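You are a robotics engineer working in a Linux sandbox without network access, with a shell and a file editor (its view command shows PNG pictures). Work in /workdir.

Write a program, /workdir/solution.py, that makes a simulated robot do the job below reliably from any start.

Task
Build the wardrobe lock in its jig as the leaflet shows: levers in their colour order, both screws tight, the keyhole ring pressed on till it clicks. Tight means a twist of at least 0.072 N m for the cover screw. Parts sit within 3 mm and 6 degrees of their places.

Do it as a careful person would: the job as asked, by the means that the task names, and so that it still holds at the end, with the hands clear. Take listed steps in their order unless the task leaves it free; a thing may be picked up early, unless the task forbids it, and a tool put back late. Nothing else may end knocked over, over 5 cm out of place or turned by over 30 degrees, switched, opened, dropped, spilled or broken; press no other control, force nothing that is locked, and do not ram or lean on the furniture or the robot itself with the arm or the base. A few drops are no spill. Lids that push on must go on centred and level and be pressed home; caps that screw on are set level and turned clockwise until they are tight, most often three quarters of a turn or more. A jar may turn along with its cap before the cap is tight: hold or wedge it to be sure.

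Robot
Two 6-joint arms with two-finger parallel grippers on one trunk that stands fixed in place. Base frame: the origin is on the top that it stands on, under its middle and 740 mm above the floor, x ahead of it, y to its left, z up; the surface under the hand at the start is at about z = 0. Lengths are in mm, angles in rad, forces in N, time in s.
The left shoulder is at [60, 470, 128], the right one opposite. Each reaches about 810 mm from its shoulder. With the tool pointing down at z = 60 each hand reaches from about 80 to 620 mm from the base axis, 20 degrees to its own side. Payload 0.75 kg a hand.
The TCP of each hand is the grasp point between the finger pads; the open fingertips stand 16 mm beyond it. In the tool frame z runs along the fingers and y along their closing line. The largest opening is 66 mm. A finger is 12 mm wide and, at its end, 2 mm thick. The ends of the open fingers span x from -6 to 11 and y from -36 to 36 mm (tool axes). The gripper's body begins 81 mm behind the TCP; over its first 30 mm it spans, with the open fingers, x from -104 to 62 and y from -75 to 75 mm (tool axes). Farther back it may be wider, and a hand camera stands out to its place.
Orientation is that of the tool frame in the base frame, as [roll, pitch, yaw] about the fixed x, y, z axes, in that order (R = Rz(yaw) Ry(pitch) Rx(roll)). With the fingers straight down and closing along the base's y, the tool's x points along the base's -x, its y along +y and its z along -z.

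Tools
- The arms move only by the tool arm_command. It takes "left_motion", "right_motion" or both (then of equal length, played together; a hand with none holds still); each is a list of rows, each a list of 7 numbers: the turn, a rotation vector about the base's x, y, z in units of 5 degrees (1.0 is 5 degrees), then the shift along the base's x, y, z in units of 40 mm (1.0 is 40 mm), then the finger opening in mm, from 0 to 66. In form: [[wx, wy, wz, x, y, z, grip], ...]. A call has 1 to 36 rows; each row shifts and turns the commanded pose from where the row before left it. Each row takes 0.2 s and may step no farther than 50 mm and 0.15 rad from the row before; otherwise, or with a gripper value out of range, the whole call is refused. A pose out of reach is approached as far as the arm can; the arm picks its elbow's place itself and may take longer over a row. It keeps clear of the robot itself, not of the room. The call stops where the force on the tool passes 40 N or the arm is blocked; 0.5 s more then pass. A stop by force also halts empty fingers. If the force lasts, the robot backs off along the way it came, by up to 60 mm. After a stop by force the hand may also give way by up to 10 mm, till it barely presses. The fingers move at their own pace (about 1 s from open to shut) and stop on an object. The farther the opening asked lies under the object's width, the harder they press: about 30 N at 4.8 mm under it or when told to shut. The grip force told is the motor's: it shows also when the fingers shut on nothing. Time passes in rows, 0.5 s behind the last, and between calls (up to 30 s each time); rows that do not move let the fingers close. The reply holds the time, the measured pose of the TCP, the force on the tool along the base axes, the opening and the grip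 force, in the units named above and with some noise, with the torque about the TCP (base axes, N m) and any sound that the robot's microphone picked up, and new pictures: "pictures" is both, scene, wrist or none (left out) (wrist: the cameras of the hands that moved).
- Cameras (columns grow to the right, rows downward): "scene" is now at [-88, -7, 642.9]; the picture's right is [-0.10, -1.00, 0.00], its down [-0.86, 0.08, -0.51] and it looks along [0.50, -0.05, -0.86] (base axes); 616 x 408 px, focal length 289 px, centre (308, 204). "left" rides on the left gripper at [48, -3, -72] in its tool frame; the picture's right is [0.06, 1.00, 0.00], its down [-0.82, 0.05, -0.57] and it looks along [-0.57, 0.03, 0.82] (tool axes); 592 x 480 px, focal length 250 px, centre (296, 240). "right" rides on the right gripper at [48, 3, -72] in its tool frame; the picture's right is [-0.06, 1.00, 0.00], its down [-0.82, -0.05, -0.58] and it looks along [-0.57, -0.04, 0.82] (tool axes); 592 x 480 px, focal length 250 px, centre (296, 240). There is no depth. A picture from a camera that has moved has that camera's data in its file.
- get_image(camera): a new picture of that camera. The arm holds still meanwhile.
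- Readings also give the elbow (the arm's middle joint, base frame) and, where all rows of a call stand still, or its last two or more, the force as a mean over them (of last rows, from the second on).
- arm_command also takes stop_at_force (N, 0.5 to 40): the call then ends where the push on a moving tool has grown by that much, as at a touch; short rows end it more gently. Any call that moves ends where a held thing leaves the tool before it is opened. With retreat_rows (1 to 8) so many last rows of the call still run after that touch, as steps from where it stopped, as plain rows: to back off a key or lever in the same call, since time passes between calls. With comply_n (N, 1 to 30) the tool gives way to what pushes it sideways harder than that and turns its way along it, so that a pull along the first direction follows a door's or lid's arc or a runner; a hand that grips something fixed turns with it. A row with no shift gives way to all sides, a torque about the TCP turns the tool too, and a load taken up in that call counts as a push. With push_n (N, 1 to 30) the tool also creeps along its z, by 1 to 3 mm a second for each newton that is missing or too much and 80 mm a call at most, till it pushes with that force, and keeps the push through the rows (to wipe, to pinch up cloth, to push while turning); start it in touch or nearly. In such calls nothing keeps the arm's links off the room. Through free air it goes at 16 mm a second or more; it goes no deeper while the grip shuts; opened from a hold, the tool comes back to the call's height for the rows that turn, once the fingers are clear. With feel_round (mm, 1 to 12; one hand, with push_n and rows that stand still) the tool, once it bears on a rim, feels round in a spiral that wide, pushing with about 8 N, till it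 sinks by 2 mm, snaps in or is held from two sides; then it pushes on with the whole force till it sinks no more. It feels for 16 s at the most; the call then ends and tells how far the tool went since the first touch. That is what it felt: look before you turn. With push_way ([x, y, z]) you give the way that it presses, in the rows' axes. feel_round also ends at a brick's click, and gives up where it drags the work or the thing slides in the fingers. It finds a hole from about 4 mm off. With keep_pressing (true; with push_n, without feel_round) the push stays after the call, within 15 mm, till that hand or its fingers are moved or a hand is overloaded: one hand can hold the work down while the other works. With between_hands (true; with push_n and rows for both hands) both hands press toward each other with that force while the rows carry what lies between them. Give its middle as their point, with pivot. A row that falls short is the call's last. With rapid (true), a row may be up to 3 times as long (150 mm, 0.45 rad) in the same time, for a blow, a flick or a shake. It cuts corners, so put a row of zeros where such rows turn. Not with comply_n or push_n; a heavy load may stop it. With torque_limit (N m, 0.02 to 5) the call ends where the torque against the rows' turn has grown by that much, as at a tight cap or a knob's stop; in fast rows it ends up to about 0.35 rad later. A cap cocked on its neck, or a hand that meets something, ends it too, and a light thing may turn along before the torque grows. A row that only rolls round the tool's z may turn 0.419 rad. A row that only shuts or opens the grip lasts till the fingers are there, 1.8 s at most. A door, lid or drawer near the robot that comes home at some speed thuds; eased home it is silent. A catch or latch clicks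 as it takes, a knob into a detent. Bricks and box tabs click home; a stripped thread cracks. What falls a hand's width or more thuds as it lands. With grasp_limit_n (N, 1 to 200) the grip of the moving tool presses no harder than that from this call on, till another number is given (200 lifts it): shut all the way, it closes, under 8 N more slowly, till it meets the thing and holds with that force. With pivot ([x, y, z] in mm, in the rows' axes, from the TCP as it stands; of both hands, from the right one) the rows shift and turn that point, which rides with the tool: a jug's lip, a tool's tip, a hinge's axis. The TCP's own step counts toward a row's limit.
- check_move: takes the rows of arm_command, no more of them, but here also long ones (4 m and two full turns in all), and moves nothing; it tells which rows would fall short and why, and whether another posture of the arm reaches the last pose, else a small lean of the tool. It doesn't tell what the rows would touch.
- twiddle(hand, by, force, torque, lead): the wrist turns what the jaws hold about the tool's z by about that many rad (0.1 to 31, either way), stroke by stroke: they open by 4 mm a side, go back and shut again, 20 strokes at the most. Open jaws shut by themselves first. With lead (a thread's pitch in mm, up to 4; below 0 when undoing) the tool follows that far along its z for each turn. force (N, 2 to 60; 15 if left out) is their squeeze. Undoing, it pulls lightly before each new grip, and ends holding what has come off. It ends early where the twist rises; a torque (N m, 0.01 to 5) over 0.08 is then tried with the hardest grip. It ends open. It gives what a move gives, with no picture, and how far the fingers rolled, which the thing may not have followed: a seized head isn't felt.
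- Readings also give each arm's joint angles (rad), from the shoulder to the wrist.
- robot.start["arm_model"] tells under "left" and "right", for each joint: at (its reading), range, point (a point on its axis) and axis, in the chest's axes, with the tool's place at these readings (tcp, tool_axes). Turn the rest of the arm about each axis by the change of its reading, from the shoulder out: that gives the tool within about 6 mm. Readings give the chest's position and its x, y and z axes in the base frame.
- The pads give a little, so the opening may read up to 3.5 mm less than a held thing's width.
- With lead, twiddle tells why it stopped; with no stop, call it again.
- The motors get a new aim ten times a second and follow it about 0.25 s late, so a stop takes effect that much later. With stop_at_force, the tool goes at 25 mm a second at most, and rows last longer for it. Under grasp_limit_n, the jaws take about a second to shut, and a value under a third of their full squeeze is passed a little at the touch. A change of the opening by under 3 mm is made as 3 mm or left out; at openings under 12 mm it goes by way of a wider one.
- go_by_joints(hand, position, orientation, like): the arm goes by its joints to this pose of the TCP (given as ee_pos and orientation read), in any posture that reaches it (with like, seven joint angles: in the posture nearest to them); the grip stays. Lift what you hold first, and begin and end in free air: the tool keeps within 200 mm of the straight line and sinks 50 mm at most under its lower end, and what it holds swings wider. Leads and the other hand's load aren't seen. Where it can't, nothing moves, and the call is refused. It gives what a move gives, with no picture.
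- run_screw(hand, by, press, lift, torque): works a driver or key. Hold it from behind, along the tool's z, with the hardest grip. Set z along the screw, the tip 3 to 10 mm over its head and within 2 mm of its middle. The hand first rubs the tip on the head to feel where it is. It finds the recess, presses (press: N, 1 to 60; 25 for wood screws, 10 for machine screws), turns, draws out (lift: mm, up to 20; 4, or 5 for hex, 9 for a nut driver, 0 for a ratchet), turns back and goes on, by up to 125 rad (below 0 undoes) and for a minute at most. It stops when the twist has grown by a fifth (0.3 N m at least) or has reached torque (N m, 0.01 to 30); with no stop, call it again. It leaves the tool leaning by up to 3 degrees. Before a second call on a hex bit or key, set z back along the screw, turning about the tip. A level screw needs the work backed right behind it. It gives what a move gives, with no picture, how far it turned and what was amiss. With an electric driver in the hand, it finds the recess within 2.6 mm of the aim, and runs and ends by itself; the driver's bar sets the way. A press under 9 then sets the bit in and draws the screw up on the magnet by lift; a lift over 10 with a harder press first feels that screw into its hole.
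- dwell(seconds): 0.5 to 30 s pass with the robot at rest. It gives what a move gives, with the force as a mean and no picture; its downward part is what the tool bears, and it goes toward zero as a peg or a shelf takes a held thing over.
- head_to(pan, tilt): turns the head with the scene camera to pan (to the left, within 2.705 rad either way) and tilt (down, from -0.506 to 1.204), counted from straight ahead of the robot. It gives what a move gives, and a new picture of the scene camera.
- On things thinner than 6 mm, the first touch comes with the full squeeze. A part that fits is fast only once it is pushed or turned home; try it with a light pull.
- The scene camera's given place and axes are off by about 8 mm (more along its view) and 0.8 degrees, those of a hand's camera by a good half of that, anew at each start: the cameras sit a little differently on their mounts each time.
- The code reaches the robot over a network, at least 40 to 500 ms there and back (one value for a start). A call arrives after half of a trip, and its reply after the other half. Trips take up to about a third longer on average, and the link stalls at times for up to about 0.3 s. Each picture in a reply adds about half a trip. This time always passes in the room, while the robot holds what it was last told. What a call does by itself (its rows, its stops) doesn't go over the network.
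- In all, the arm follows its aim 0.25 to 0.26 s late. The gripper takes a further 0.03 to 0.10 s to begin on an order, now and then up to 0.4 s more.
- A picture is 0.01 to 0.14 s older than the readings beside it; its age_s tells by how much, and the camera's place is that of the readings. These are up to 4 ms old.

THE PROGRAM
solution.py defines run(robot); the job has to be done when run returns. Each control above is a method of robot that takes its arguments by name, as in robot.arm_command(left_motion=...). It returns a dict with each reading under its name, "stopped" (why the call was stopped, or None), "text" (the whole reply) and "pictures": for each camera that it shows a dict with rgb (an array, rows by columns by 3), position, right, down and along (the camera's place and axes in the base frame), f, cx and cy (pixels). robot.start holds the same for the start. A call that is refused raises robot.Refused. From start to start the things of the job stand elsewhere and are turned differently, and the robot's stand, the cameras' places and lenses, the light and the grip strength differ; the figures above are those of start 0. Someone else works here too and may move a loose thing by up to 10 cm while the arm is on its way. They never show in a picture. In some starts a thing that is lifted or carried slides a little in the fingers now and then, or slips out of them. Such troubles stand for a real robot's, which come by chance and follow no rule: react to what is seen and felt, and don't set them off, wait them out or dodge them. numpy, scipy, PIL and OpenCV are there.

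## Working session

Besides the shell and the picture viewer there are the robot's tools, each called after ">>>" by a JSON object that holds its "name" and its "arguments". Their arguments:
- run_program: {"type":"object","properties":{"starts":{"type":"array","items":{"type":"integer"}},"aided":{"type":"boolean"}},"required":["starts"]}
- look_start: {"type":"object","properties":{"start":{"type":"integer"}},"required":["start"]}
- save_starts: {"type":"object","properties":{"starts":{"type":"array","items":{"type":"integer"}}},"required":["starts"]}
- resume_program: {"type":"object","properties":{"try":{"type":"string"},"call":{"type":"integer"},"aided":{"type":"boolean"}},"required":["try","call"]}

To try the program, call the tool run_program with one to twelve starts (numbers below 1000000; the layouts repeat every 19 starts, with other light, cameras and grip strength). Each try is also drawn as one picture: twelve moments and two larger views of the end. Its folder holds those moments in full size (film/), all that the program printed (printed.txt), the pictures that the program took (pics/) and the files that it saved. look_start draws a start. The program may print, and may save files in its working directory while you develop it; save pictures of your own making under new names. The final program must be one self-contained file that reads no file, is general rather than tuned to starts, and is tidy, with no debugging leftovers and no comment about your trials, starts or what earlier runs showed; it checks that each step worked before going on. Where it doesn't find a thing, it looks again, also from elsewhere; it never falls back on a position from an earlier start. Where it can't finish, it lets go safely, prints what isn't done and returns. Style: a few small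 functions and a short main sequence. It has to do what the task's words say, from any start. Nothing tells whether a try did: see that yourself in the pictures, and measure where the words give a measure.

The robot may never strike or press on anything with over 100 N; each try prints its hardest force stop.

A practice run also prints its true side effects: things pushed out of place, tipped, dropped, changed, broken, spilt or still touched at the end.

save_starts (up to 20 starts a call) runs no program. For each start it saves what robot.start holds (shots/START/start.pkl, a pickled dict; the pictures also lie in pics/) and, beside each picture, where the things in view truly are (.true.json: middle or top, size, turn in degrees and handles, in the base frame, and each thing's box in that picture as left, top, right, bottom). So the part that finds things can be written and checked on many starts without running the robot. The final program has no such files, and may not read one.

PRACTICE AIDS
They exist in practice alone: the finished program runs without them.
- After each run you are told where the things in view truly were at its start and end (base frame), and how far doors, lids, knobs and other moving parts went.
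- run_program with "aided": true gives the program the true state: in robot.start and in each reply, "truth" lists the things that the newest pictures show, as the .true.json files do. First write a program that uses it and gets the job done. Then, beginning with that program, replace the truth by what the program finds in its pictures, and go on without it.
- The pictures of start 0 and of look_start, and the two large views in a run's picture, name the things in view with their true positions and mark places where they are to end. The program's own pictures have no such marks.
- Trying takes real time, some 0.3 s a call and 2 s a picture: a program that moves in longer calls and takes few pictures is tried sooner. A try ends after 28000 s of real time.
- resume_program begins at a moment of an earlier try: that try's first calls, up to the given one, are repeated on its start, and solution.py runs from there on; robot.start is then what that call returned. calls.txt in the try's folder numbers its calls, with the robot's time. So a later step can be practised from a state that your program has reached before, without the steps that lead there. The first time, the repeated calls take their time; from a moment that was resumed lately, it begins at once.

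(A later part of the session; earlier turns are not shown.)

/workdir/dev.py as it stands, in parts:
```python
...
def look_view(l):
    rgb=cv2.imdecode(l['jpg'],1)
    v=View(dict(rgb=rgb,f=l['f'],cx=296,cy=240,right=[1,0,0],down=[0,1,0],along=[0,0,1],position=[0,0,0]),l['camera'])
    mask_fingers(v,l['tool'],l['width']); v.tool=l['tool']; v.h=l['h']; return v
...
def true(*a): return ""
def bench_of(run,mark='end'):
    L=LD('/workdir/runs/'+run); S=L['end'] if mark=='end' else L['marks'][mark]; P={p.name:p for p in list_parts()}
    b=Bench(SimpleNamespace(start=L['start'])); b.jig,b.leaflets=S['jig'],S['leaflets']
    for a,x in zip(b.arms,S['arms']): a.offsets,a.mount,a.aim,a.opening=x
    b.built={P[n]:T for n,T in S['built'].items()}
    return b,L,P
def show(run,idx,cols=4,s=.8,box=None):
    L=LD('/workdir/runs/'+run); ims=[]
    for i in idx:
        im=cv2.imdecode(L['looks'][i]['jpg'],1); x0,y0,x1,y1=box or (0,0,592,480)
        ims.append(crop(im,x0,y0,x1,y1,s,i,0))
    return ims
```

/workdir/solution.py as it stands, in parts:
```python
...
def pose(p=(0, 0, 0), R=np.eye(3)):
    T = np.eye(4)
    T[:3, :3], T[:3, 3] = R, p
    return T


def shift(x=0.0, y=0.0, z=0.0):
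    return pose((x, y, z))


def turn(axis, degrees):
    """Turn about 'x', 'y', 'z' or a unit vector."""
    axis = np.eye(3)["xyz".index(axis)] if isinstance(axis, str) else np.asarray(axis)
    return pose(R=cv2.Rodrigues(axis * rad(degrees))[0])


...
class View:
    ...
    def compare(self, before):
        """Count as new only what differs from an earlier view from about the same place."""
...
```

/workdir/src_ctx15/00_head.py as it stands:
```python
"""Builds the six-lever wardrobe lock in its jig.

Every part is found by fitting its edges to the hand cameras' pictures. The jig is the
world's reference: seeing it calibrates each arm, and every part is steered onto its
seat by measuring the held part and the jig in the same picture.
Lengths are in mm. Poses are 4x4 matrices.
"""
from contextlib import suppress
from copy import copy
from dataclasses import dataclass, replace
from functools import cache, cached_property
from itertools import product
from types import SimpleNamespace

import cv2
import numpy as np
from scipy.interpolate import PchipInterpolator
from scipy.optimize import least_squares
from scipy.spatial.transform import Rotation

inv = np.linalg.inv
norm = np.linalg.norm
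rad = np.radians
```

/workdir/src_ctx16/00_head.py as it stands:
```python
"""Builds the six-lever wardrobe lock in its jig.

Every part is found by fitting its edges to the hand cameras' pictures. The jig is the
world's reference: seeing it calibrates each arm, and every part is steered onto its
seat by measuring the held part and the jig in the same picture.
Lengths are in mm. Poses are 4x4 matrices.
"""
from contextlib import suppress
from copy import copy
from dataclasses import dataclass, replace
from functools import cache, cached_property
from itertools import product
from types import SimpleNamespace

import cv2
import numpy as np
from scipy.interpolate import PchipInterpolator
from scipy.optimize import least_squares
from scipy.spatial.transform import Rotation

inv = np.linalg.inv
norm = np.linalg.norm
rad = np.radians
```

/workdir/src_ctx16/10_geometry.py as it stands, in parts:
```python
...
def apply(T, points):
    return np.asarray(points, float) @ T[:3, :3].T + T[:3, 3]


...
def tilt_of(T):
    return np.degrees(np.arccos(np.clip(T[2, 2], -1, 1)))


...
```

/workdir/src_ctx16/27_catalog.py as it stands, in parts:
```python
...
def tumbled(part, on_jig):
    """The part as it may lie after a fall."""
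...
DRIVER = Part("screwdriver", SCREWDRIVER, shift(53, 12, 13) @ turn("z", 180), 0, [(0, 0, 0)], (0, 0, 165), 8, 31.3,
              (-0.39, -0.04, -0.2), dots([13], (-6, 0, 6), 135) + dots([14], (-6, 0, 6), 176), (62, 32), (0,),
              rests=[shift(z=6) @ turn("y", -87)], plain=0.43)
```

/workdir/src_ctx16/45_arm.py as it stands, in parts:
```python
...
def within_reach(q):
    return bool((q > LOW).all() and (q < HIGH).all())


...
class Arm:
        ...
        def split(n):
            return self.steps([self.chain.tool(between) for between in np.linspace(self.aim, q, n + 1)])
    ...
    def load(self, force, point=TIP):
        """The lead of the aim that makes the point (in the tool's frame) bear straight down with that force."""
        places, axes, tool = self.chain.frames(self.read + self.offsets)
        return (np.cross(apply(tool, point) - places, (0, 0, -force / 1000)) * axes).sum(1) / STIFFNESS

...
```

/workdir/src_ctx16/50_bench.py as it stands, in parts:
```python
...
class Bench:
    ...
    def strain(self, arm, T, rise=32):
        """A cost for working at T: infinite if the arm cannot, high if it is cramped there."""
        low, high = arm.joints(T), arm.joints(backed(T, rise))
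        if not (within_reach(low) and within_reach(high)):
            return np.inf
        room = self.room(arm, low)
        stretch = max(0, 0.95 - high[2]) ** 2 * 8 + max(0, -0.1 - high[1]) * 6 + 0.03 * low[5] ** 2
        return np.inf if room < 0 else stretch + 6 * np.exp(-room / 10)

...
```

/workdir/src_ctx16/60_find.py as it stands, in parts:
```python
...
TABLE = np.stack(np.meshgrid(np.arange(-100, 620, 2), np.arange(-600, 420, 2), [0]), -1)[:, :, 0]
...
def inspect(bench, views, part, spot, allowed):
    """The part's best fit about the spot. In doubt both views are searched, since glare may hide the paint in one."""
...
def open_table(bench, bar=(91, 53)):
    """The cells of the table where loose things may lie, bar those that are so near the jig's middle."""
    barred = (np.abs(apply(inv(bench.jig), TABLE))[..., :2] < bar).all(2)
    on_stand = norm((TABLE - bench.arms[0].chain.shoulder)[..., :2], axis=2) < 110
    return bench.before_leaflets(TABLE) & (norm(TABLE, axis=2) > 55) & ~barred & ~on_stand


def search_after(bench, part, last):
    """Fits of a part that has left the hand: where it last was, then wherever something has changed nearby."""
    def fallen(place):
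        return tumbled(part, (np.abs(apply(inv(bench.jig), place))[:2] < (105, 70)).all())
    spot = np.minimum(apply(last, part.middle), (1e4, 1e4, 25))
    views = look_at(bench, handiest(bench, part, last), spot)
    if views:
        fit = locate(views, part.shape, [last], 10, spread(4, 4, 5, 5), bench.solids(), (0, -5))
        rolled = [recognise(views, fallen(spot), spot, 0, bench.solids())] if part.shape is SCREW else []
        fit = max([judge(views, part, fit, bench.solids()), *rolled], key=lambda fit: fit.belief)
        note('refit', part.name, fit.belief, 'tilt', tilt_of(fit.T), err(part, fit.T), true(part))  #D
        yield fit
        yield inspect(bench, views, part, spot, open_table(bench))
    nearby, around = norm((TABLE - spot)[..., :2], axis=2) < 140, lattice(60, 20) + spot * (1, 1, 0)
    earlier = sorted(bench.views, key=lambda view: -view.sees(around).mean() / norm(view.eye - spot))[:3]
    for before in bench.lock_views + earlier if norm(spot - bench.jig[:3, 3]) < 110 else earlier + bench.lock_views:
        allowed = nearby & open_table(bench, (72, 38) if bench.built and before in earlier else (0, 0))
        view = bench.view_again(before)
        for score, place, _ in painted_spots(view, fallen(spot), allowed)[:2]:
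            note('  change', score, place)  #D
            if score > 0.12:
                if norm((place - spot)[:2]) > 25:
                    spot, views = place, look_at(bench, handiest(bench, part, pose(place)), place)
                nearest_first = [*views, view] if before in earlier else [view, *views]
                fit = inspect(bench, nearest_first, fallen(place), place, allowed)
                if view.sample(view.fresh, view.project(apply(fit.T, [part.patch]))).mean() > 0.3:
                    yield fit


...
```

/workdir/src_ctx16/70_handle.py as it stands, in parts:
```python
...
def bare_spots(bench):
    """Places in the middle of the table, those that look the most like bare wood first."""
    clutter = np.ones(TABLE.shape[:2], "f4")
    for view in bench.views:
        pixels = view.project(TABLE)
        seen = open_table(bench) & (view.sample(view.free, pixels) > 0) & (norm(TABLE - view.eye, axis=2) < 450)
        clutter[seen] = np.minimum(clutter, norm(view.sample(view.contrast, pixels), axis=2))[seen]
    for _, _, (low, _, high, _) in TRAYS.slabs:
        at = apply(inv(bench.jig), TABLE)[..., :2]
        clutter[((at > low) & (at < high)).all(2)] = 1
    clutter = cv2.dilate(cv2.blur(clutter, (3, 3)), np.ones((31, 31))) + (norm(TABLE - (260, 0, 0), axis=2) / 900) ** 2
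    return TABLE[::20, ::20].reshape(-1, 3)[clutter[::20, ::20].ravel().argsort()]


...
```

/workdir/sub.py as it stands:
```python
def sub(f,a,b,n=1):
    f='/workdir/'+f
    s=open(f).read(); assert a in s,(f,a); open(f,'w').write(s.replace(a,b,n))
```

```bash
cd /workdir && cat > /tmp/e.py <<'EOF'
from sub import sub
sub('src/00_head.py', 'import cache, cached_property', 'import cache, cached_property, lru_cache')
sub('src/50_bench.py', '''        if not (within_reach(low) and within_reach(high)):
            return np.inf
''', '''        behind_mast = T[0, 3] < 30 and T[1, 3] * arm.chain.sense > 0
        if behind_mast or not (within_reach(low) and within_reach(high)):
            return np.inf
''')
sub('src/60_find.py', '''        yield inspect(bench, views, part, spot, open_table(bench))
''', '''        overturned = [fallen(spot)] * (tilt_of(last) > 60 and not part.round and part is not DRIVER)
        fits = [inspect(bench, views, kind, spot, open_table(bench)) for kind in [part, *overturned]]
        yield max(fits, key=lambda fit: fit.belief)
''')
EOF
PYTHONPATH=. python /tmp/e.py; grep -n "fields" src/*.py
cat > t.py <<'EOF'
from dev import *
b,L,P=bench_of('078_start71','red lever')
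part=P['blue lever']
for idx,spot in (((128,129),(-31,120,2)),((149,150),(-18,115,25)),((139,140),(-15,120,25))):
    views=[look_view(L['looks'][i]) for i in idx]
    for kind in (part,tumbled(part,False)):
        t=time.time(); f=inspect(b,views,kind,np.array(spot,float),open_table(b)); print(idx,kind.fallen,round(f.belief,2),round(tilt_of(f.T)),apply(f.T,part.middle),round(time.time()-t,1))
EOF
python t.py
cat > t2.py <<'EOF'
from dev import *
for run in sorted(glob.glob('runs/07[68]_*/log.pkl')):
    run=run.split('/')[1]
    b,L,P=bench_of(run,'survey')
    b.views=[look_view(L['looks'][i]) for i in L['marks']['survey']['views']]
    print(run,bare_spots(b)[:6,:2].tolist())
EOF
python t2.py
```

```text
(128, 129) False 0.61 1 [-11.57 107.94   1.94] 1.1
(128, 129) True 0.85 180 [-11.97 107.47   2.95] 4.1
(149, 150) False 0.58 1 [-16.05  87.36   2.7 ] 1.0
(149, 150) True 0.8 179 [-16.08  86.65   3.79] 3.7
(139, 140) False 0.54 19 [ -8.86 119.66  19.93] 2.0
(139, 140) True 0.75 165 [ -9.1  120.22  21.58] 3.4
076_start38 [[100, 80], [180, 40], [100, 40], [140, 40], [140, 80], [180, 80]]
076_start39 [[100, -40], [100, -80], [60, -80], [60, 160], [100, -120], [20, 120]]
076_start41 [[140, 40], [140, -80], [100, -40], [140, 0], [140, -120], [140, -40]]
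076_start42 [[100, 80], [100, 120], [100, 160], [100, 0], [100, -40], [100, 40]]
076_start46 [[140, 0], [140, 120], [140, 160], [100, 40], [460, -40], [460, 120]]
076_start47 [[140, 120], [60, 120], [140, 80], [140, 200], [460, 200], [140, -120]]
076_start50 [[100, 80], [100, 0], [100, -40], [100, 40], [180, -80], [100, -80]]
076_start55 [[140, -80], [140, 0], [140, -40], [100, 40], [100, 0], [140, 40]]
078_start43 [[140, 80], [100, 120], [100, 80], [140, 120], [60, 120], [140, -120]]
078_start49 [[180, -40], [180, -80], [180, 0], [140, 0], [180, 40], [140, 40]]
078_start54 [[100, 80], [100, 40], [140, 80], [100, 120], [100, 0], [180, 80]]
078_start59 [[140, 0], [140, -40], [140, 40], [140, -80], [100, -80], [140, 80]]
078_start63 [[140, 80], [140, 120], [140, 0], [140, -40], [140, 40], [140, -80]]
078_start67 [[100, -80], [180, -40], [100, 80], [100, -40], [180, -80], [100, 0]]
078_start70 [[100, -120], [100, 160], [100, -40], [100, -160], [100, -80], [60, 160]]
078_start71 [[100, 80], [100, 40], [-20, 120], [100, -200], [100, 200], [-20, 160]]
```

```bash
cd /workdir && cat > t.py <<'EOF'
from dev import *
ims=show('078_start71',[98,100,115,120],s=1)
cv2.imwrite('v/a.png',np.vstack([np.hstack(ims[:2]),np.hstack(ims[2:])])[...,::-1])
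EOF
python t.py
```

```text
(no output)
```

View /workdir/v/a.png

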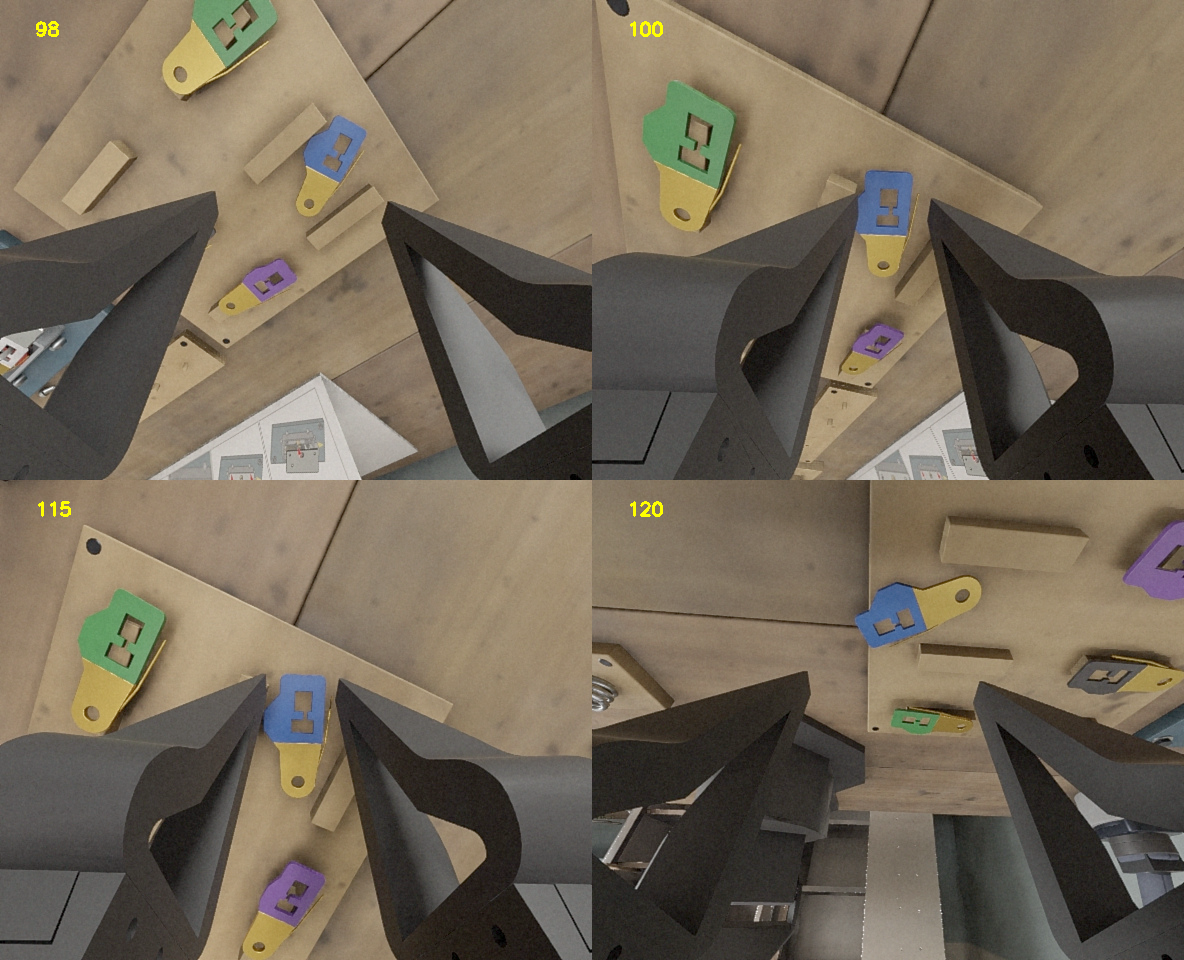

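```bash
cd /workdir && cat > /tmp/e.py <<'EOF'
from sub import sub
sub('src/70_handle.py', '''    return TABLE[::20, ::20].reshape(-1, 3)[clutter[::20, ::20].ravel().argsort()]
''', '''    clutter += TABLE[..., 0] < 50  # beside or behind the mast
    return TABLE[::20, ::20].reshape(-1, 3)[clutter[::20, ::20].ravel().argsort()]
''')
EOF
PYTHONPATH=. python /tmp/e.py; cat tsmoke.py; cat clean.sh; ./clean.sh; (time timeout 500 python tsmoke.py) 2>&1 | tail -12; free -m
```

```text
from dev import *
run=sorted(glob.glob('runs/075*'))[0]
b,L,P=bench_of(run[5:]); b.built={}
S=L['marks']['survey']; b.views=[look_view(L['looks'][i]) for i in S['views']]
t=time.time()
for name in ('bolt','key barrel'):
    part=P[name]
    f=next(candidates(part,b.views,open_table(b),45)); print(name,f.belief,f.T[:3,3],time.time()-t)
    w=plans(b,part,f.T); print(len(w),w[0][0]); arm=w[0][1]; arm.held=inv(w[0][3])
    b.go=lambda *a:True
    for a in b.arms: a.send=lambda *a,**k:True; a.lower=lambda *a,**k:0; a.settle=lambda *a,**k:True
    print(set_down(b,arm,part)[:3,3],time.time()-t)
    print(drag(b,part,f.T)[:3,3],time.time()-t)
    print(len(plans(b,part,f.T@turn('x',180))),len(plans(b,part,f.T@turn('x',90))))
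#!/bin/bash
cd /workdir; cat src/*.py | grep -v '#D$' > ${1:-solution.py}; python lint.py ${1:-solution.py}; wc -l ${1:-solution.py}
2146 solution.py
[134.93  -3.18   0.  ] 5.945002555847168
[ 301.23 -267.12   23.31] 7.170838356018066
234 36
key barrel 0.8114988619315058 [ 452.76 -248.35   -0.31] 8.594122171401978
117 0.4171578305724717
[140.33  40.33   0.  ] 13.240819692611694
[ 435.44 -238.35   -0.31] 16.268446922302246
276 204

real	0m17.204s
user	0m16.960s
sys	0m0.488s
               total        used        free      shared  buff/cache   available
Mem:            3984         353        3095          13         771        3630
Swap:              0           0           0
```

>>> {"name": "run_program", "arguments": {"starts": [100,101,102,103,104]}}

```text
start 100: the program ran to its end; ended at 1817 s after 840 calls; force stops 0; side effects: none; picture: runs/079_start100/film.png
truly, at the start (base frame, mm): lock case middle [167.0, -17.0, 21.0], turned 75.0 degrees; lock bolt middle [313.0, -239.0, 31.0], turned -90.0 degrees; guide sleeve middle [454.0, 249.0, 9.0], turned -162.0 degrees; key barrel middle [416.0, 149.0, 14.0], turned 177.0 degrees; red lock lever middle [350.0, 252.0, 23.0], turned -98.0 degrees; white lock lever middle [234.0, 171.0, 23.0], turned -93.0 degrees; blue lock lever middle [293.0, 265.0, 23.0], turned -92.0 degrees; purple lock lever middle [353.0, 164.0, 23.0], turned -94.0 degrees; green lock lever middle [230.0, 258.0, 23.0], turned -90.0 degrees; black lock lever middle [291.0, 158.0, 23.0], turned -90.0 degrees; lock cover middle [388.0, -240.0, 23.0], turned -90.0 degrees; keyhole ring middle [79.0, -230.0, 4.0], turned -109.0 degrees; cross screwdriver middle [226.0, -372.0, 15.0], turned 6.0 degrees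; lock leaflet middle [556.0, -23.0, 133.0], turned -85.0 degrees; new spring middle [243.0, 510.0, 20.0], turned -90.0 degrees
truly, at the end (base frame, mm): lock case middle [253.0, -30.0, 27.0], turned -91.0 degrees; lock bolt middle [264.0, -20.0, 24.0], turned -91.0 degrees; key barrel middle [237.0, -30.0, 29.0], turned 10.0 degrees; lock cover middle [254.0, -30.0, 34.0], turned -90.0 degrees; cover screw middle [236.0, 11.0, 32.0], turned 121.0 degrees; keyhole ring middle [237.0, -30.0, 39.0], turned -129.0 degrees; new spring middle [243.0, 510.0, 20.0], turned -90.0 degrees; cross screwdriver middle [251.0, -352.0, 15.0], turned -1.0 degrees; latch tongue middle [293.0, 690.0, 87.0], turned -90.0 degrees; bridge plate middle [283.0, 690.0, 92.0], turned -90.0 degrees; handle leaflet middle [582.0, 690.0, 133.0], turned -90.0 degrees
Done: the lock is built, both screws are tight and the keyhole ring has clicked.

start 101: the program crashed; ended at 666 s after 297 calls; force stops 0; side effects: none; picture: runs/079_start101/film.png
truly, at the start (base frame, mm): lock case middle [151.0, -151.0, 21.0], turned -10.0 degrees; lock bolt middle [254.0, -242.0, 21.0], turned -99.0 degrees; guide sleeve middle [459.0, -218.0, 9.0], turned 37.0 degrees; key barrel middle [424.0, -36.0, 14.0], turned 48.0 degrees; red lock lever middle [352.0, 242.0, 23.0], turned -95.0 degrees; white lock lever middle [232.0, 158.0, 23.0], turned -90.0 degrees; blue lock lever middle [297.0, 260.0, 23.0], turned -92.0 degrees; purple lock lever middle [351.0, 161.0, 23.0], turned -85.0 degrees; green lock lever middle [230.0, 258.0, 23.0], turned -90.0 degrees; black lock lever middle [293.0, 158.0, 23.0], turned -98.0 degrees; lock cover middle [380.0, -239.0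, 23.0], turned -88.0 degrees; cover screw middle [442.0, -184.0, 4.0], turned -173.0 degrees; keyhole ring middle [332.0, 28.0, 4.0], turned 105.0 degrees; cross screwdriver middle [233.0, -387.0, 15.0], turned -8.0 degrees; lock leaflet middle [582.0, -30.0, 133.0], turned -90.0 degrees; new spring middle [243.0, 510.0, 20.0], turned -90.0 degrees
truly, at the end (base frame, mm): lock case middle [253.0, -30.0, 27.0], turned -90.0 degrees; lock bolt middle [263.0, -20.0, 24.0], turned -90.0 degrees; key barrel middle [236.0, -30.0, 29.0], turned 32.0 degrees; blue lock lever middle [259.0, -39.0, 24.0], turned -88.0 degrees; purple lock lever middle [360.0, -7.0, 10.0], turned -72.0 degrees; green lock lever middle [230.0, 258.0, 23.0], turned -90.0 degrees; black lock lever middle [293.0, 158.0, 23.0], turned -98.0 degrees; lock cover middle [380.0, -239.0, 23.0], turned -88.0 degrees; cover screw middle [186.0, 53.0, 4.0], turned 59.0 degrees; cover screw middle [442.0, -184.0, 4.0], turned -173.0 degrees; keyhole ring middle [332.0, 28.0, 4.0], turned 105.0 degrees; new spring middle [243.0, 510.0, 20.0], turned -90.0 degrees; lock leaflet middle [582.0, -30.0, 133.0], turned -90.0 degrees; bridge plate middle [283.0, 690.0, 92.0], turned -90.0 degrees; latch tongue middle [293.0, 690.0, 87.0], turned -90.0 degrees; handle leaflet middle [582.0, 690.0, 133.0], turned -90.0 degrees
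Traceback (most recent call last):
  File "solution.py", line 2136, in run
    build(bench, parts)
    ~~~~~^^^^^^^^^^^^^^
  File "solution.py", line 2119, in build
    install(bench, part)
    ~~~~~~~^^^^^^^^^^^^^
  File "solution.py", line 1857, in install
    arm = fetch(bench, part, last)
  File "solution.py", line 1674, in fetch
    last = find(bench, part, last, mistaken)
  File "solution.py", line 1452, in find
    for fit in search(bench, part, last):
               ~~~~~~^^^^^^^^^^^^^^^^^^^
  File "solution.py", line 1428, in search
    for fit in search_after(bench, part, last):
               ~~~~~~~~~~~~^^^^^^^^^^^^^^^^^^^
  File "solution.py", line 1406, in search_after
    overturned = [fallen(spot)] * (tilt_of(last) > 60 and not part.round and part is not DRIVER)
                 ~~~~~~~~~~~~~~~^~~~~~~~~~~~~~~~~~~~~~~~~~~~~~~~~~~~~~~~~~~~~~~~~~~~~~~~~~~~~~~~
TypeError: can't multiply sequence by non-int of type 'numpy.bool'

start 102: the program ran to its end; ended at 1931 s after 818 calls; force stops 0; side effects: none; picture: runs/079_start102/film.png
truly, at the start (base frame, mm): lock case middle [156.0, -214.0, 22.0], turned -3.0 degrees; lock bolt middle [313.0, -239.0, 31.0], turned -90.0 degrees; guide sleeve middle [103.0, -35.0, 9.0], turned 35.0 degrees; key barrel middle [165.0, 74.0, 14.0], turned -16.0 degrees; red lock lever middle [354.0, 255.0, 23.0], turned -85.0 degrees; white lock lever middle [231.0, 178.0, 23.0], turned -84.0 degrees; blue lock lever middle [296.0, 244.0, 23.0], turned -89.0 degrees; purple lock lever middle [352.0, 158.0, 23.0], turned -90.0 degrees; green lock lever middle [235.0, 265.0, 23.0], turned -94.0 degrees; black lock lever middle [291.0, 158.0, 23.0], turned -90.0 degrees; lock cover middle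 [391.0, -237.0, 23.0], turned -87.0 degrees; keyhole ring middle [444.0, -69.0, 4.0], turned 67.0 degrees; lock leaflet middle [582.0, -30.0, 133.0], turned -90.0 degrees; new spring middle [243.0, 510.0, 20.0], turned -90.0 degrees; cross screwdriver middle [352.0, -401.0, 15.0], turned 30.0 degrees
truly, at the end (base frame, mm): lock case middle [253.0, -30.0, 27.0], turned -90.0 degrees; lock bolt middle [263.0, -17.0, 24.0], turned -90.0 degrees; key barrel middle [236.0, -29.0, 29.0], turned 70.0 degrees; lock cover middle [253.0, -29.0, 34.0], turned -90.0 degrees; cover screw middle [235.0, 12.0, 32.0], turned 139.0 degrees; keyhole ring middle [237.0, -29.0, 39.0], turned -68.0 degrees; cross screwdriver middle [349.0, -402.0, 15.0], turned 29.0 degrees; new spring middle [243.0, 510.0, 20.0], turned -90.0 degrees; bridge plate middle [283.0, 690.0, 92.0], turned -90.0 degrees; latch tongue middle [293.0, 690.0, 87.0], turned -90.0 degrees; handle leaflet middle [582.0, 690.0, 133.0], turned -90.0 degrees
Done: the lock is built, both screws are tight and the keyhole ring has clicked.

start 103: the program crashed; ended at 826 s after 360 calls; force stops 0; side effects: none; picture: runs/079_start103/film.png
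truly, at the start (base frame, mm): lock case middle [231.0, -304.0, 27.0], turned 132.0 degrees; lock bolt middle [313.0, -339.0, 31.0], turned -90.0 degrees; guide sleeve middle [451.0, 3.0, 9.0], turned 73.0 degrees; key barrel middle [445.0, -145.0, 14.0], turned 151.0 degrees; red lock lever middle [351.0, 158.0, 23.0], turned -90.0 degrees; white lock lever middle [231.0, 62.0, 23.0], turned -97.0 degrees; blue lock lever middle [294.0, 149.0, 23.0], turned -87.0 degrees; purple lock lever middle [324.0, 53.0, 13.0], turned -82.0 degrees; green lock lever middle [230.0, 158.0, 23.0], turned -90.0 degrees; black lock lever middle [291.0, 58.0, 23.0], turned -90.0 degrees; lock cover middle [390.0, -346.0, 23.0], turned -90.0 degrees; keyhole ring middle [445.0, 61.0, 4.0], turned 109.0 degrees; lock leaflet middle [582.0, -130.0, 133.0], turned -90.0 degrees; cross screwdriver middle [312.0, -512.0, 15.0], turned 32.0 degrees; new spring middle [243.0, 410.0, 20.0], turned -90.0 degrees
truly, at the end (base frame, mm): lock case middle [253.0, -129.0, 27.0], turned -89.0 degrees; lock bolt middle [263.0, -118.0, 24.0], turned -89.0 degrees; guide sleeve middle [246.0, -99.0, 24.0], turned 134.0 degrees; key barrel middle [237.0, -130.0, 29.0], turned -21.0 degrees; red lock lever middle [261.0, -138.0, 19.0], turned -88.0 degrees; white lock lever middle [262.0, -138.0, 22.0], turned -87.0 degrees; blue lock lever middle [259.0, -139.0, 24.0], turned -87.0 degrees; purple lock lever middle [321.0, 79.0, 13.0], turned -85.0 degrees; green lock lever middle [230.0, 158.0, 23.0], turned -90.0 degrees; black lock lever middle [291.0, 58.0, 23.0], turned -90.0 degrees; lock cover middle [390.0, -346.0, 23.0], turned -90.0 degrees; cover screw middle [194.0, -160.0,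 4.0], turned 45.0 degrees; cover screw middle [134.0, -145.0, 4.0], turned 19.0 degrees; keyhole ring middle [445.0, 61.0, 4.0], turned 109.0 degrees; bridge plate middle [283.0, 590.0, 92.0], turned -90.0 degrees; latch tongue middle [293.0, 590.0, 87.0], turned -90.0 degrees
Traceback (most recent call last):
  File "solution.py", line 2136, in run
    build(bench, parts)
    ~~~~~^^^^^^^^^^^^^^
  File "solution.py", line 2119, in build
    install(bench, part)
    ~~~~~~~^^^^^^^^^^^^^
  File "solution.py", line 1857, in install
    arm = fetch(bench, part, last)
  File "solution.py", line 1674, in fetch
    last = find(bench, part, last, mistaken)
  File "solution.py", line 1452, in find
    for fit in search(bench, part, last):
               ~~~~~~^^^^^^^^^^^^^^^^^^^
  File "solution.py", line 1428, in search
    for fit in search_after(bench, part, last):
               ~~~~~~~~~~~~^^^^^^^^^^^^^^^^^^^
  File "solution.py", line 1406, in search_after
    overturned = [fallen(spot)] * (tilt_of(last) > 60 and not part.round and part is not DRIVER)
                 ~~~~~~~~~~~~~~~^~~~~~~~~~~~~~~~~~~~~~~~~~~~~~~~~~~~~~~~~~~~~~~~~~~~~~~~~~~~~~~~
TypeError: can't multiply sequence by non-int of type 'numpy.bool'

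start 104: the program crashed; ended at 919 s after 410 calls; force stops 0; side effects: none; picture: runs/079_start104/film.png
truly, at the start (base frame, mm): lock case middle [221.0, -225.0, 27.0], turned -83.0 degrees; lock bolt middle [313.0, -239.0, 31.0], turned -90.0 degrees; guide sleeve middle [431.0, 110.0, 9.0], turned -53.0 degrees; key barrel middle [455.0, -220.0, 14.0], turned -58.0 degrees; red lock lever middle [351.0, 258.0, 23.0], turned -90.0 degrees; white lock lever middle [232.0, 158.0, 23.0], turned -90.0 degrees; blue lock lever middle [293.0, 265.0, 23.0], turned -87.0 degrees; purple lock lever middle [355.0, 162.0, 23.0], turned -84.0 degrees; green lock lever middle [236.0, 260.0, 23.0], turned -89.0 degrees; black lock lever middle [292.0, 162.0, 23.0], turned -94.0 degrees; lock cover middle [388.0, -245.0, 23.0], turned -87.0 degrees; cover screw middle [451.0, -9.0, 4.0], turned 87.0 degrees; keyhole ring middle [390.0, 62.0, 13.0], turned -147.0 degrees; cross screwdriver middle [436.0, -352.0, 15.0], turned -2.0 degrees; lock leaflet middle [582.0, -30.0, 133.0], turned -90.0 degrees; new spring middle [243.0, 510.0, 20.0], turned -90.0 degrees
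truly, at the end (base frame, mm): lock case middle [253.0, -29.0, 27.0], turned -89.0 degrees; lock bolt middle [263.0, -16.0, 24.0], turned -89.0 degrees; guide sleeve middle [247.0, 1.0, 24.0], turned -11.0 degrees; key barrel middle [237.0, -29.0, 29.0], turned 138.0 degrees; red lock lever middle [261.0, -38.0, 19.0], turned -89.0 degrees; white lock lever middle [263.0, -38.0, 22.0], turned -89.0 degrees; blue lock lever middle [260.0, -38.0, 24.0], turned -89.0 degrees; purple lock lever middle [152.0, -57.0, 1.0], turned 90.0 degrees; green lock lever middle [236.0, 260.0, 23.0], turned -89.0 degrees; black lock lever middle [292.0, 162.0, 23.0], turned -94.0 degrees; lock cover middle [388.0, -245.0, 23.0], turned -87.0 degrees; cover screw middle [106.0, -43.0, 4.0], turned 116.0 degrees; keyhole ring middle [390.0, 62.0, 13.0], turned -147.0 degrees; new spring middle [243.0, 510.0, 20.0], turned -90.0 degrees; bridge plate middle [283.0, 690.0, 92.0], turned -90.0 degrees; latch tongue middle [293.0, 690.0, 87.0], turned -90.0 degrees
Traceback (most recent call last):
  File "solution.py", line 2136, in run
    build(bench, parts)
    ~~~~~^^^^^^^^^^^^^^
  File "solution.py", line 2119, in build
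    install(bench, part)
    ~~~~~~~^^^^^^^^^^^^^
  File "solution.py", line 1857, in install
    arm = fetch(bench, part, last)
  File "solution.py", line 1674, in fetch
    last = find(bench, part, last, mistaken)
  File "solution.py", line 1452, in find
    for fit in search(bench, part, last):
               ~~~~~~^^^^^^^^^^^^^^^^^^^
  File "solution.py", line 1428, in search
    for fit in search_after(bench, part, last):
               ~~~~~~~~~~~~^^^^^^^^^^^^^^^^^^^
  File "solution.py", line 1406, in search_after
    overturned = [fallen(spot)] * (tilt_of(last) > 60 and not part.round and part is not DRIVER)
                 ~~~~~~~~~~~~~~~^~~~~~~~~~~~~~~~~~~~~~~~~~~~~~~~~~~~~~~~~~~~~~~~~~~~~~~~~~~~~~~~
TypeError: can't multiply sequence by non-int of type 'numpy.bool'
```

```bash
cd /workdir && cat > /tmp/e.py <<'EOF'
from sub import sub
sub('src/60_find.py', '''        overturned = [fallen(spot)] * (tilt_of(last) > 60 and not part.round and part is not DRIVER)
''', '''        overturned = [fallen(spot)] if tilt_of(last) > 60 and not part.round and part is not DRIVER else []
''')
EOF
PYTHONPATH=. python /tmp/e.py; ./clean.sh; grep -nE '\] \* ' solution.py | cut -c1-170
cat > t.py <<'EOF'
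from dev import *
b,L,P=bench_of('078_start71','red lever')
LV=lambda i:look_view(L['looks'][i])
b.views=[LV(i) for i in L['marks']['survey']['views']]; b.lock_views=[LV(97)]
import itertools
for name,tilts in (('blue lever',(0,180)),('cover',(180,)),('first screw',(75,)),('guide sleeve',(0,))):
  for tilt in tilts:
    cyc=itertools.cycle([128,129]); b.view_from=lambda arm,T:LV(next(cyc))
    def again(before):
        v=LV(128); v.compare(before); return v
    b.view_again=again
    part=P[name]; t=time.time()
    last=shift(-15,110,2)@turn('z',137)@turn('x',tilt)@pose(-part.middle)
    print(name,tilt,[(round(f.belief,2),round(tilt_of(f.T))) for f in itertools.islice(search_after(b,part,last),2)],round(time.time()-t,1))
last=shift(250,-350,0)@DRIVER.rests[0]
print([(round(f.belief,2)) for f in itertools.islice(search_after(b,DRIVER,last),2)])
EOF
python t.py
```

```text
2146 solution.py
117:            for r, z in [profile[0], profile[-1]] + [(bore, profile[-1][1])] * bool(bore):
148:                slabs.append((z0, z1, arc(x, y, min(r0, r1)), *[arc(x, y, bore)] * bool(bore)))
176:        t = near[crossing, None] + (far - near)[crossing, None] * np.linspace(0.02, 1, 40) ** 1.5
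177:        p = points[crossing, None] + ray[crossing, None] * t[..., None]
207:            crossing = a[..., 6] * b[..., 6] < 0
514:        line = pixels[:, None] + normals[:, None] * s[:, None]
515:        across = normals[:, None, ::-1] * (1, -1)
524:        return offset, strength[best] * self.sample(self.fresh, pixels[None], cv2.INTER_NEAREST)[0]
546:    normals = unit(t[:, :2] - p[:, :2] / p[:, 2:] * t[:, 2:])[:, ::-1] * (1, -1)
548:    slope = np.c_[normals, -(normals * p[:, :2]).sum(1) / p[:, 2]] * view.f / p[:, 2:] @ seen[:3, :3]
602:        way = t[:, :2] - p[:, :2] / p[:, 2:] * t[:, 2:]
663:    normals = unit(view.project(points + tangents) - pixels)[:, ::-1] * (1, -1)
725:        elbow = self.shoulder + waist @ spin_y(q[1] + self.crank)[:, 2] * self.upper
727:        wrist = elbow + fore[:, 2] * self.fore
732:        return places, axes, pose(wrist + R[:, 2] * self.hand, R)
739:        d = T[:3, 3] - T[:3, 2] * self.hand - self.shoulder
778:    closing = T[:3, 1] * (0.26 < abs(T[2, 1]) < 0.85)
840:        return [[0.0] * 6 + [self.opening]] * count
845:            self.facing = from_twist(np.r_[0, 0, 0, row[:3]] * rad(5)) @ self.facing
1051:        table = np.where(np.r_[BODY[:, 2] < -60, [True] * 4], np.minimum(lock, trays), 1e3)
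1116:        behind_mast = T[0, 3] < 30 and T[1, 3] * arm.chain.sense > 0
1159:    per_arm = np.r_[0.015, 0.012, 0.012, [0.04] * 3, spread(0.3, 0.3, 0.2, 0.2)]
1230:        own = spots[spots[:, 1] * arm.chain.sense < 15]
1277:    yaws = np.argmax(scores, 0)[peaks] * 180 / len(scores)
1441:                for kind in [part] + [tumbled(part, False)] * (attempt > 1):
1477:        return [(way, 20 * (way[2, 2] - 0.67 if part.round or way[0, 2] * (apply(way, TIP) - middle)[0] < -5 else 0.4))
1607:    ways = [(part.rests[0], 0)] * (part.shape is not SCREW) + [(DOWN @ held, 80)]
1608:    for tilt, cost in [(tilt_of(part.rests[0]) or 90, 0), (102, 35), (125, 42)] * part.round:
1644:        return apply(T, part.grip), bench.jig[:3, 1] * (np.copysign(5, y) - y)
1684:                mistaken += [last] * (part.round and len(failed) % 6 == 0)  # what will not be moved is not the part
1783:    way, levels = unit(goal[:3, 1] * (1, 1, 0)), []
1998:        for opening, end in [(0, -WOUND), (18, WOUND)] * 4:
2005:            arm.roll(end - arm.aim[5] * arm.chain.sense, rapid=True)
2060:        loose[:] = loose[1:] + loose[:1] * (not stroke(arm, arm.held[:3, 3], T))
blue lever 0 [(np.float64(0.61), 1), (np.float64(0.61), 1)] 1.3
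blue lever 180 [(np.float64(0.85), 180), (np.float64(0.85), 180)] 4.9
cover 180 [(np.float64(0.06), 178), (np.float64(0.39), 147)] 4.4
first screw 75 [(np.float64(0.18), 79), (np.float64(0.16), 75)] 2.1
guide sleeve 0 [(np.float64(0.32), 2), (np.float64(0.12), 0)] 1.3
[0.0, 0.0]
```

View /workdir/runs/079_start100/film.png

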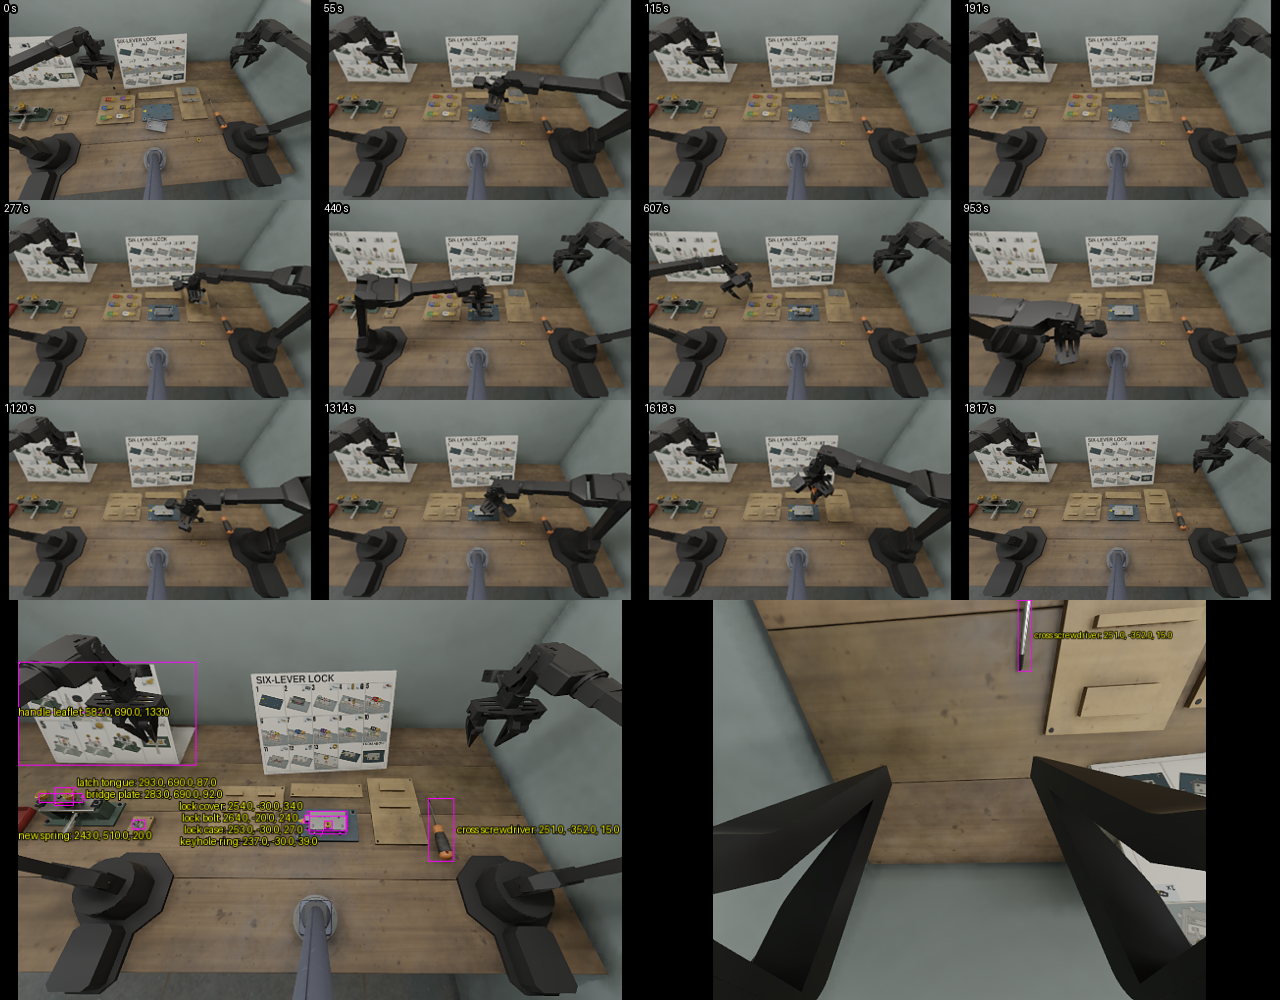

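```bash
cd /workdir && ls start0/pics shots | head -20; python - <<'EOF'
import json,glob,pickle
f=sorted(glob.glob('shots/0/pics/*scene.true.json'))[0]
d=json.load(open(f)); print(type(d), str(d)[:700])
for run in sorted(glob.glob('runs/07[0-8]_*/log.pkl')):
    L=pickle.load(open(run,'rb')); seq=[]
    for l in L['looks']:
        t={x['name']:x for x in l['truth'] or []}
        if 'lock bolt' in t and 'lock case' in t:
            b,c=t['lock bolt']['centre'],t['lock case']['centre']
            if abs(b[0]-c[0]-10)<4 and abs(b[1]-c[1]-11)<15 and b[2]<25.5:
                v=int(b[1]-c[1])
                if not seq or seq[-1][1]!=v: seq.append((l['call'],v))
    print(run[5:-8],seq)
EOF
grep -n "BOLT" -A8 src/25_parts.py | head -60
```

```text
shots:
0
1
10
11
12
13
14
15
16
17
18
2
3
4
5
6
7
8
9
<class 'dict'> {'time_s': 0.0, 'things': [{'name': 'lock case', 'centre': [212.0, -105.0, 21.0], 'size': [104.0, 58.0, 29.0], 'yaw': 3.0, 'tilt': 8, 'foot_top_z': [0.0, 43.0], 'box': [321, 198, 353, 244]}, {'name': 'lock bolt', 'centre': [363.0, -289.0, 31.0], 'size': [110.0, 20.0, 17.0], 'yaw': -90.0, 'tilt': 0, 'foot_top_z': [22.0, 39.0], 'box': [373, 157, 415, 168]}, {'name': 'key barrel', 'centre': [120.0, -156.0, 14.0], 'size': [12.0, 12.0, 28.0], 'yaw': 167.0, 'tilt': 0, 'foot_top_z': [0.0, 28.0], 'box': [361, 251, 368, 260]}, {'name': 'red lock lever', 'centre': [401.0, 208.0, 23.0], 'size': [64.0, 27.0, 2.0], 'yaw': -90.0, 'tilt': 0, 'foot_top_z': [22.0, 24.0], 'box': [197, 166, 221, 176]}, {'name'
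070_start28 [(404, 13)]
071_start28 [(404, 13)]
072_start19 [(135, 11), (203, 10), (371, 11), (400, 10)]
072_start20 [(125, 11), (210, 12), (238, 11), (318, 12), (352, 11)]
072_start22 [(120, 9), (159, 10), (247, 11), (323, 10), (351, 11), (378, 10), (435, 11), (514, 10), (772, 9), (844, 10), (852, 9)]
072_start23 [(120, 10), (748, 9), (876, 10), (925, 9), (948, 10), (1028, 9)]
072_start24 [(121, 10), (152, 11), (681, 12)]
072_start27 [(128, 9), (158, 10), (185, 11), (211, 13), (610, 14), (740, 13), (1163, 14), (1256, 13), (1346, 14), (1355, 13)]
072_start32 [(124, 10), (156, 11), (208, 10), (274, 11), (343, 10), (378, 11), (404, 10), (665, 11), (765, 10), (842, 11), (868, 10), (940, 11), (949, 10)]
072_start33 [(135, 9), (361, 10), (392, 9), (587, 10), (947, 8), (1132, 9), (1155, 8), (1215, 9)]
073_start24 []
074_start20 [(122, 10), (214, 8), (234, 9), (253, 8), (283, 9), (400, 8), (428, 9)]
074_start24 [(125, 10), (650, 9), (717, 10), (793, 9)]
074_start25 [(123, 10), (195, 11), (272, 10), (286, 11), (314, 10), (340, 12), (374, 11), (617, 10), (706, 11), (760, 10), (809, 11), (830, 10), (1021, 11), (1096, 10)]
074_start26 [(133, 11), (197, 10), (225, 11), (307, 12), (637, 11), (763, 12), (942, 11)]
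074_start30 [(130, 11), (616, 10), (727, 11), (782, 10), (880, 11)]
074_start31 [(129, 10), (269, 9), (362, 10), (494, 9), (573, 10), (876, 9), (948, 10), (1001, 9), (1088, 10), (1152, 9), (1211, 10)]
074_start35 [(125, 10), (206, 13), (877, 9), (1154, 8), (1173, 9), (1216, 8), (1345, 9)]
074_start37 [(129, 13), (168, 11), (240, 13), (437, 14), (481, 13), (556, 14), (613, 13), (793, 14), (924, 12), (975, 13)]
075_start40 [(119, 10), (149, 11), (178, 10), (214, 11), (239, 10)]
075_start44 [(125, 10), (299, 11), (328, 10), (873, 11), (904, 10), (997, 11)]
075_start47 []
075_start48 [(122, 10), (188, 11), (217, 10), (251, 11), (556, 10), (1143, 11), (1196, 10)]
075_start51 [(125, 11), (187, 13), (214, 14), (305, 13), (392, 14), (429, 13), (818, 14), (868, 13), (888, 14), (913, 13)]
075_start52 [(126, 10), (158, 11), (288, 10), (317, 11), (351, 10), (676, 11), (734, 10), (782, 11), (915, 10)]
075_start53 [(125, 11), (156, 12), (186, 13), (367, 14), (395, 13), (427, 14), (456, 13), (784, 14), (832, 13), (1186, 12)]
075_start55 [(120, 10), (247, 13), (915, 12), (1232, 13), (1284, 12), (1319, 13), (1543, 10), (1721, 11), (1738, 10), (1775, 11), (1790, 10), (1844, 11), (1948, 10)]
076_start38 [(128, 9), (170, 11), (319, 13), (993, 12), (1111, 13), (1132, 12)]
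076_start39 [(125, 9), (213, 10), (501, 9), (651, 10), (840, 9)]
076_start41 [(132, 11), (385, 12), (459, 11), (887, 10)]
076_start42 [(122, 10), (282, 11), (340, 10), (370, 11), (692, 10), (741, 11), (864, 10)]
076_start46 [(123, 9), (204, 10), (214, 14), (245, 13)]
076_start47 [(126, 10), (288, 14), (356, 13), (469, 14), (534, 13)]
076_start50 [(128, 11), (159, 10), (233, 11), (291, 10), (324, 11), (356, 10), (456, 11), (630, 10), (730, 11), (864, 10)]
076_start55 [(120, 11), (257, 13), (1175, 14), (1185, 13)]
077_start55 [(196, 11), (315, 13), (70, 14)]
078_start43 [(118, 9), (178, 10), (211, 9), (243, 10), (308, 9), (334, 10), (561, 9), (577, 10), (751, 9), (794, 10)]
078_start49 [(125, 12), (195, 13), (677, 12), (796, 13), (896, 12)]
078_start54 [(176, 11), (300, 10), (320, 11), (528, 10), (555, 11), (761, 10)]
078_start59 [(125, 10), (294, 11), (483, 10), (729, 11), (780, 10)]
078_start63 [(123, 10), (331, 12), (641, 11), (689, 12)]
078_start67 [(134, 11), (196, 12), (537, 13), (554, 12), (915, 11)]
078_start70 [(133, 10), (234, 11), (275, 9), (338, 8), (355, 9), (490, 8), (556, 9), (964, 8), (1019, 9), (1119, 8), (1148, 9)]
078_start71 [(123, 11), (448, 10), (631, 11)]
59:JIG, CASE, BOLT, COVER = jig_shape(), case_shape(), bolt_shape(), cover_shape()
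60-TRAYS = Shape([(-12, 0, box(-345, -135, -55, 136)), (-12, -2, box(-114, 114, 100, 150)),
61-               (-12, 0, box(135, 286, -60, 175)), (0, 10, box(162, 255, 56, 64)), (0, 10, box(172, 249, 119, 149))]
62-              + [(0, 10, box(x - 25, x + 25, y - 5.5, y + 5.5)) for x in (-286, -186) for y in (-20, 40, 100)],
63-              cell=0.5)
64-BARREL = Shape(lathes=[(0, 0, 3.05, [(5.9, 0), (5.9, 26.7), (5.1, 28)])], lines=[loop(arc(0, 0, 5.9), 26.7)])
65-SLEEVE = Shape(lathes=[(0, 0, 2.6, [(5.35, 0), (5.35, 17)])])
66-RING = Shape(lathes=[(0, 0, 6.1, [(10.9, 0), (10.9, 6.8), (9.9, 8)])],
67-             lines=[loop(arc(0, 0, 10.9), 6.8), loop(arc(0, 0, 6.1), 0)])
```

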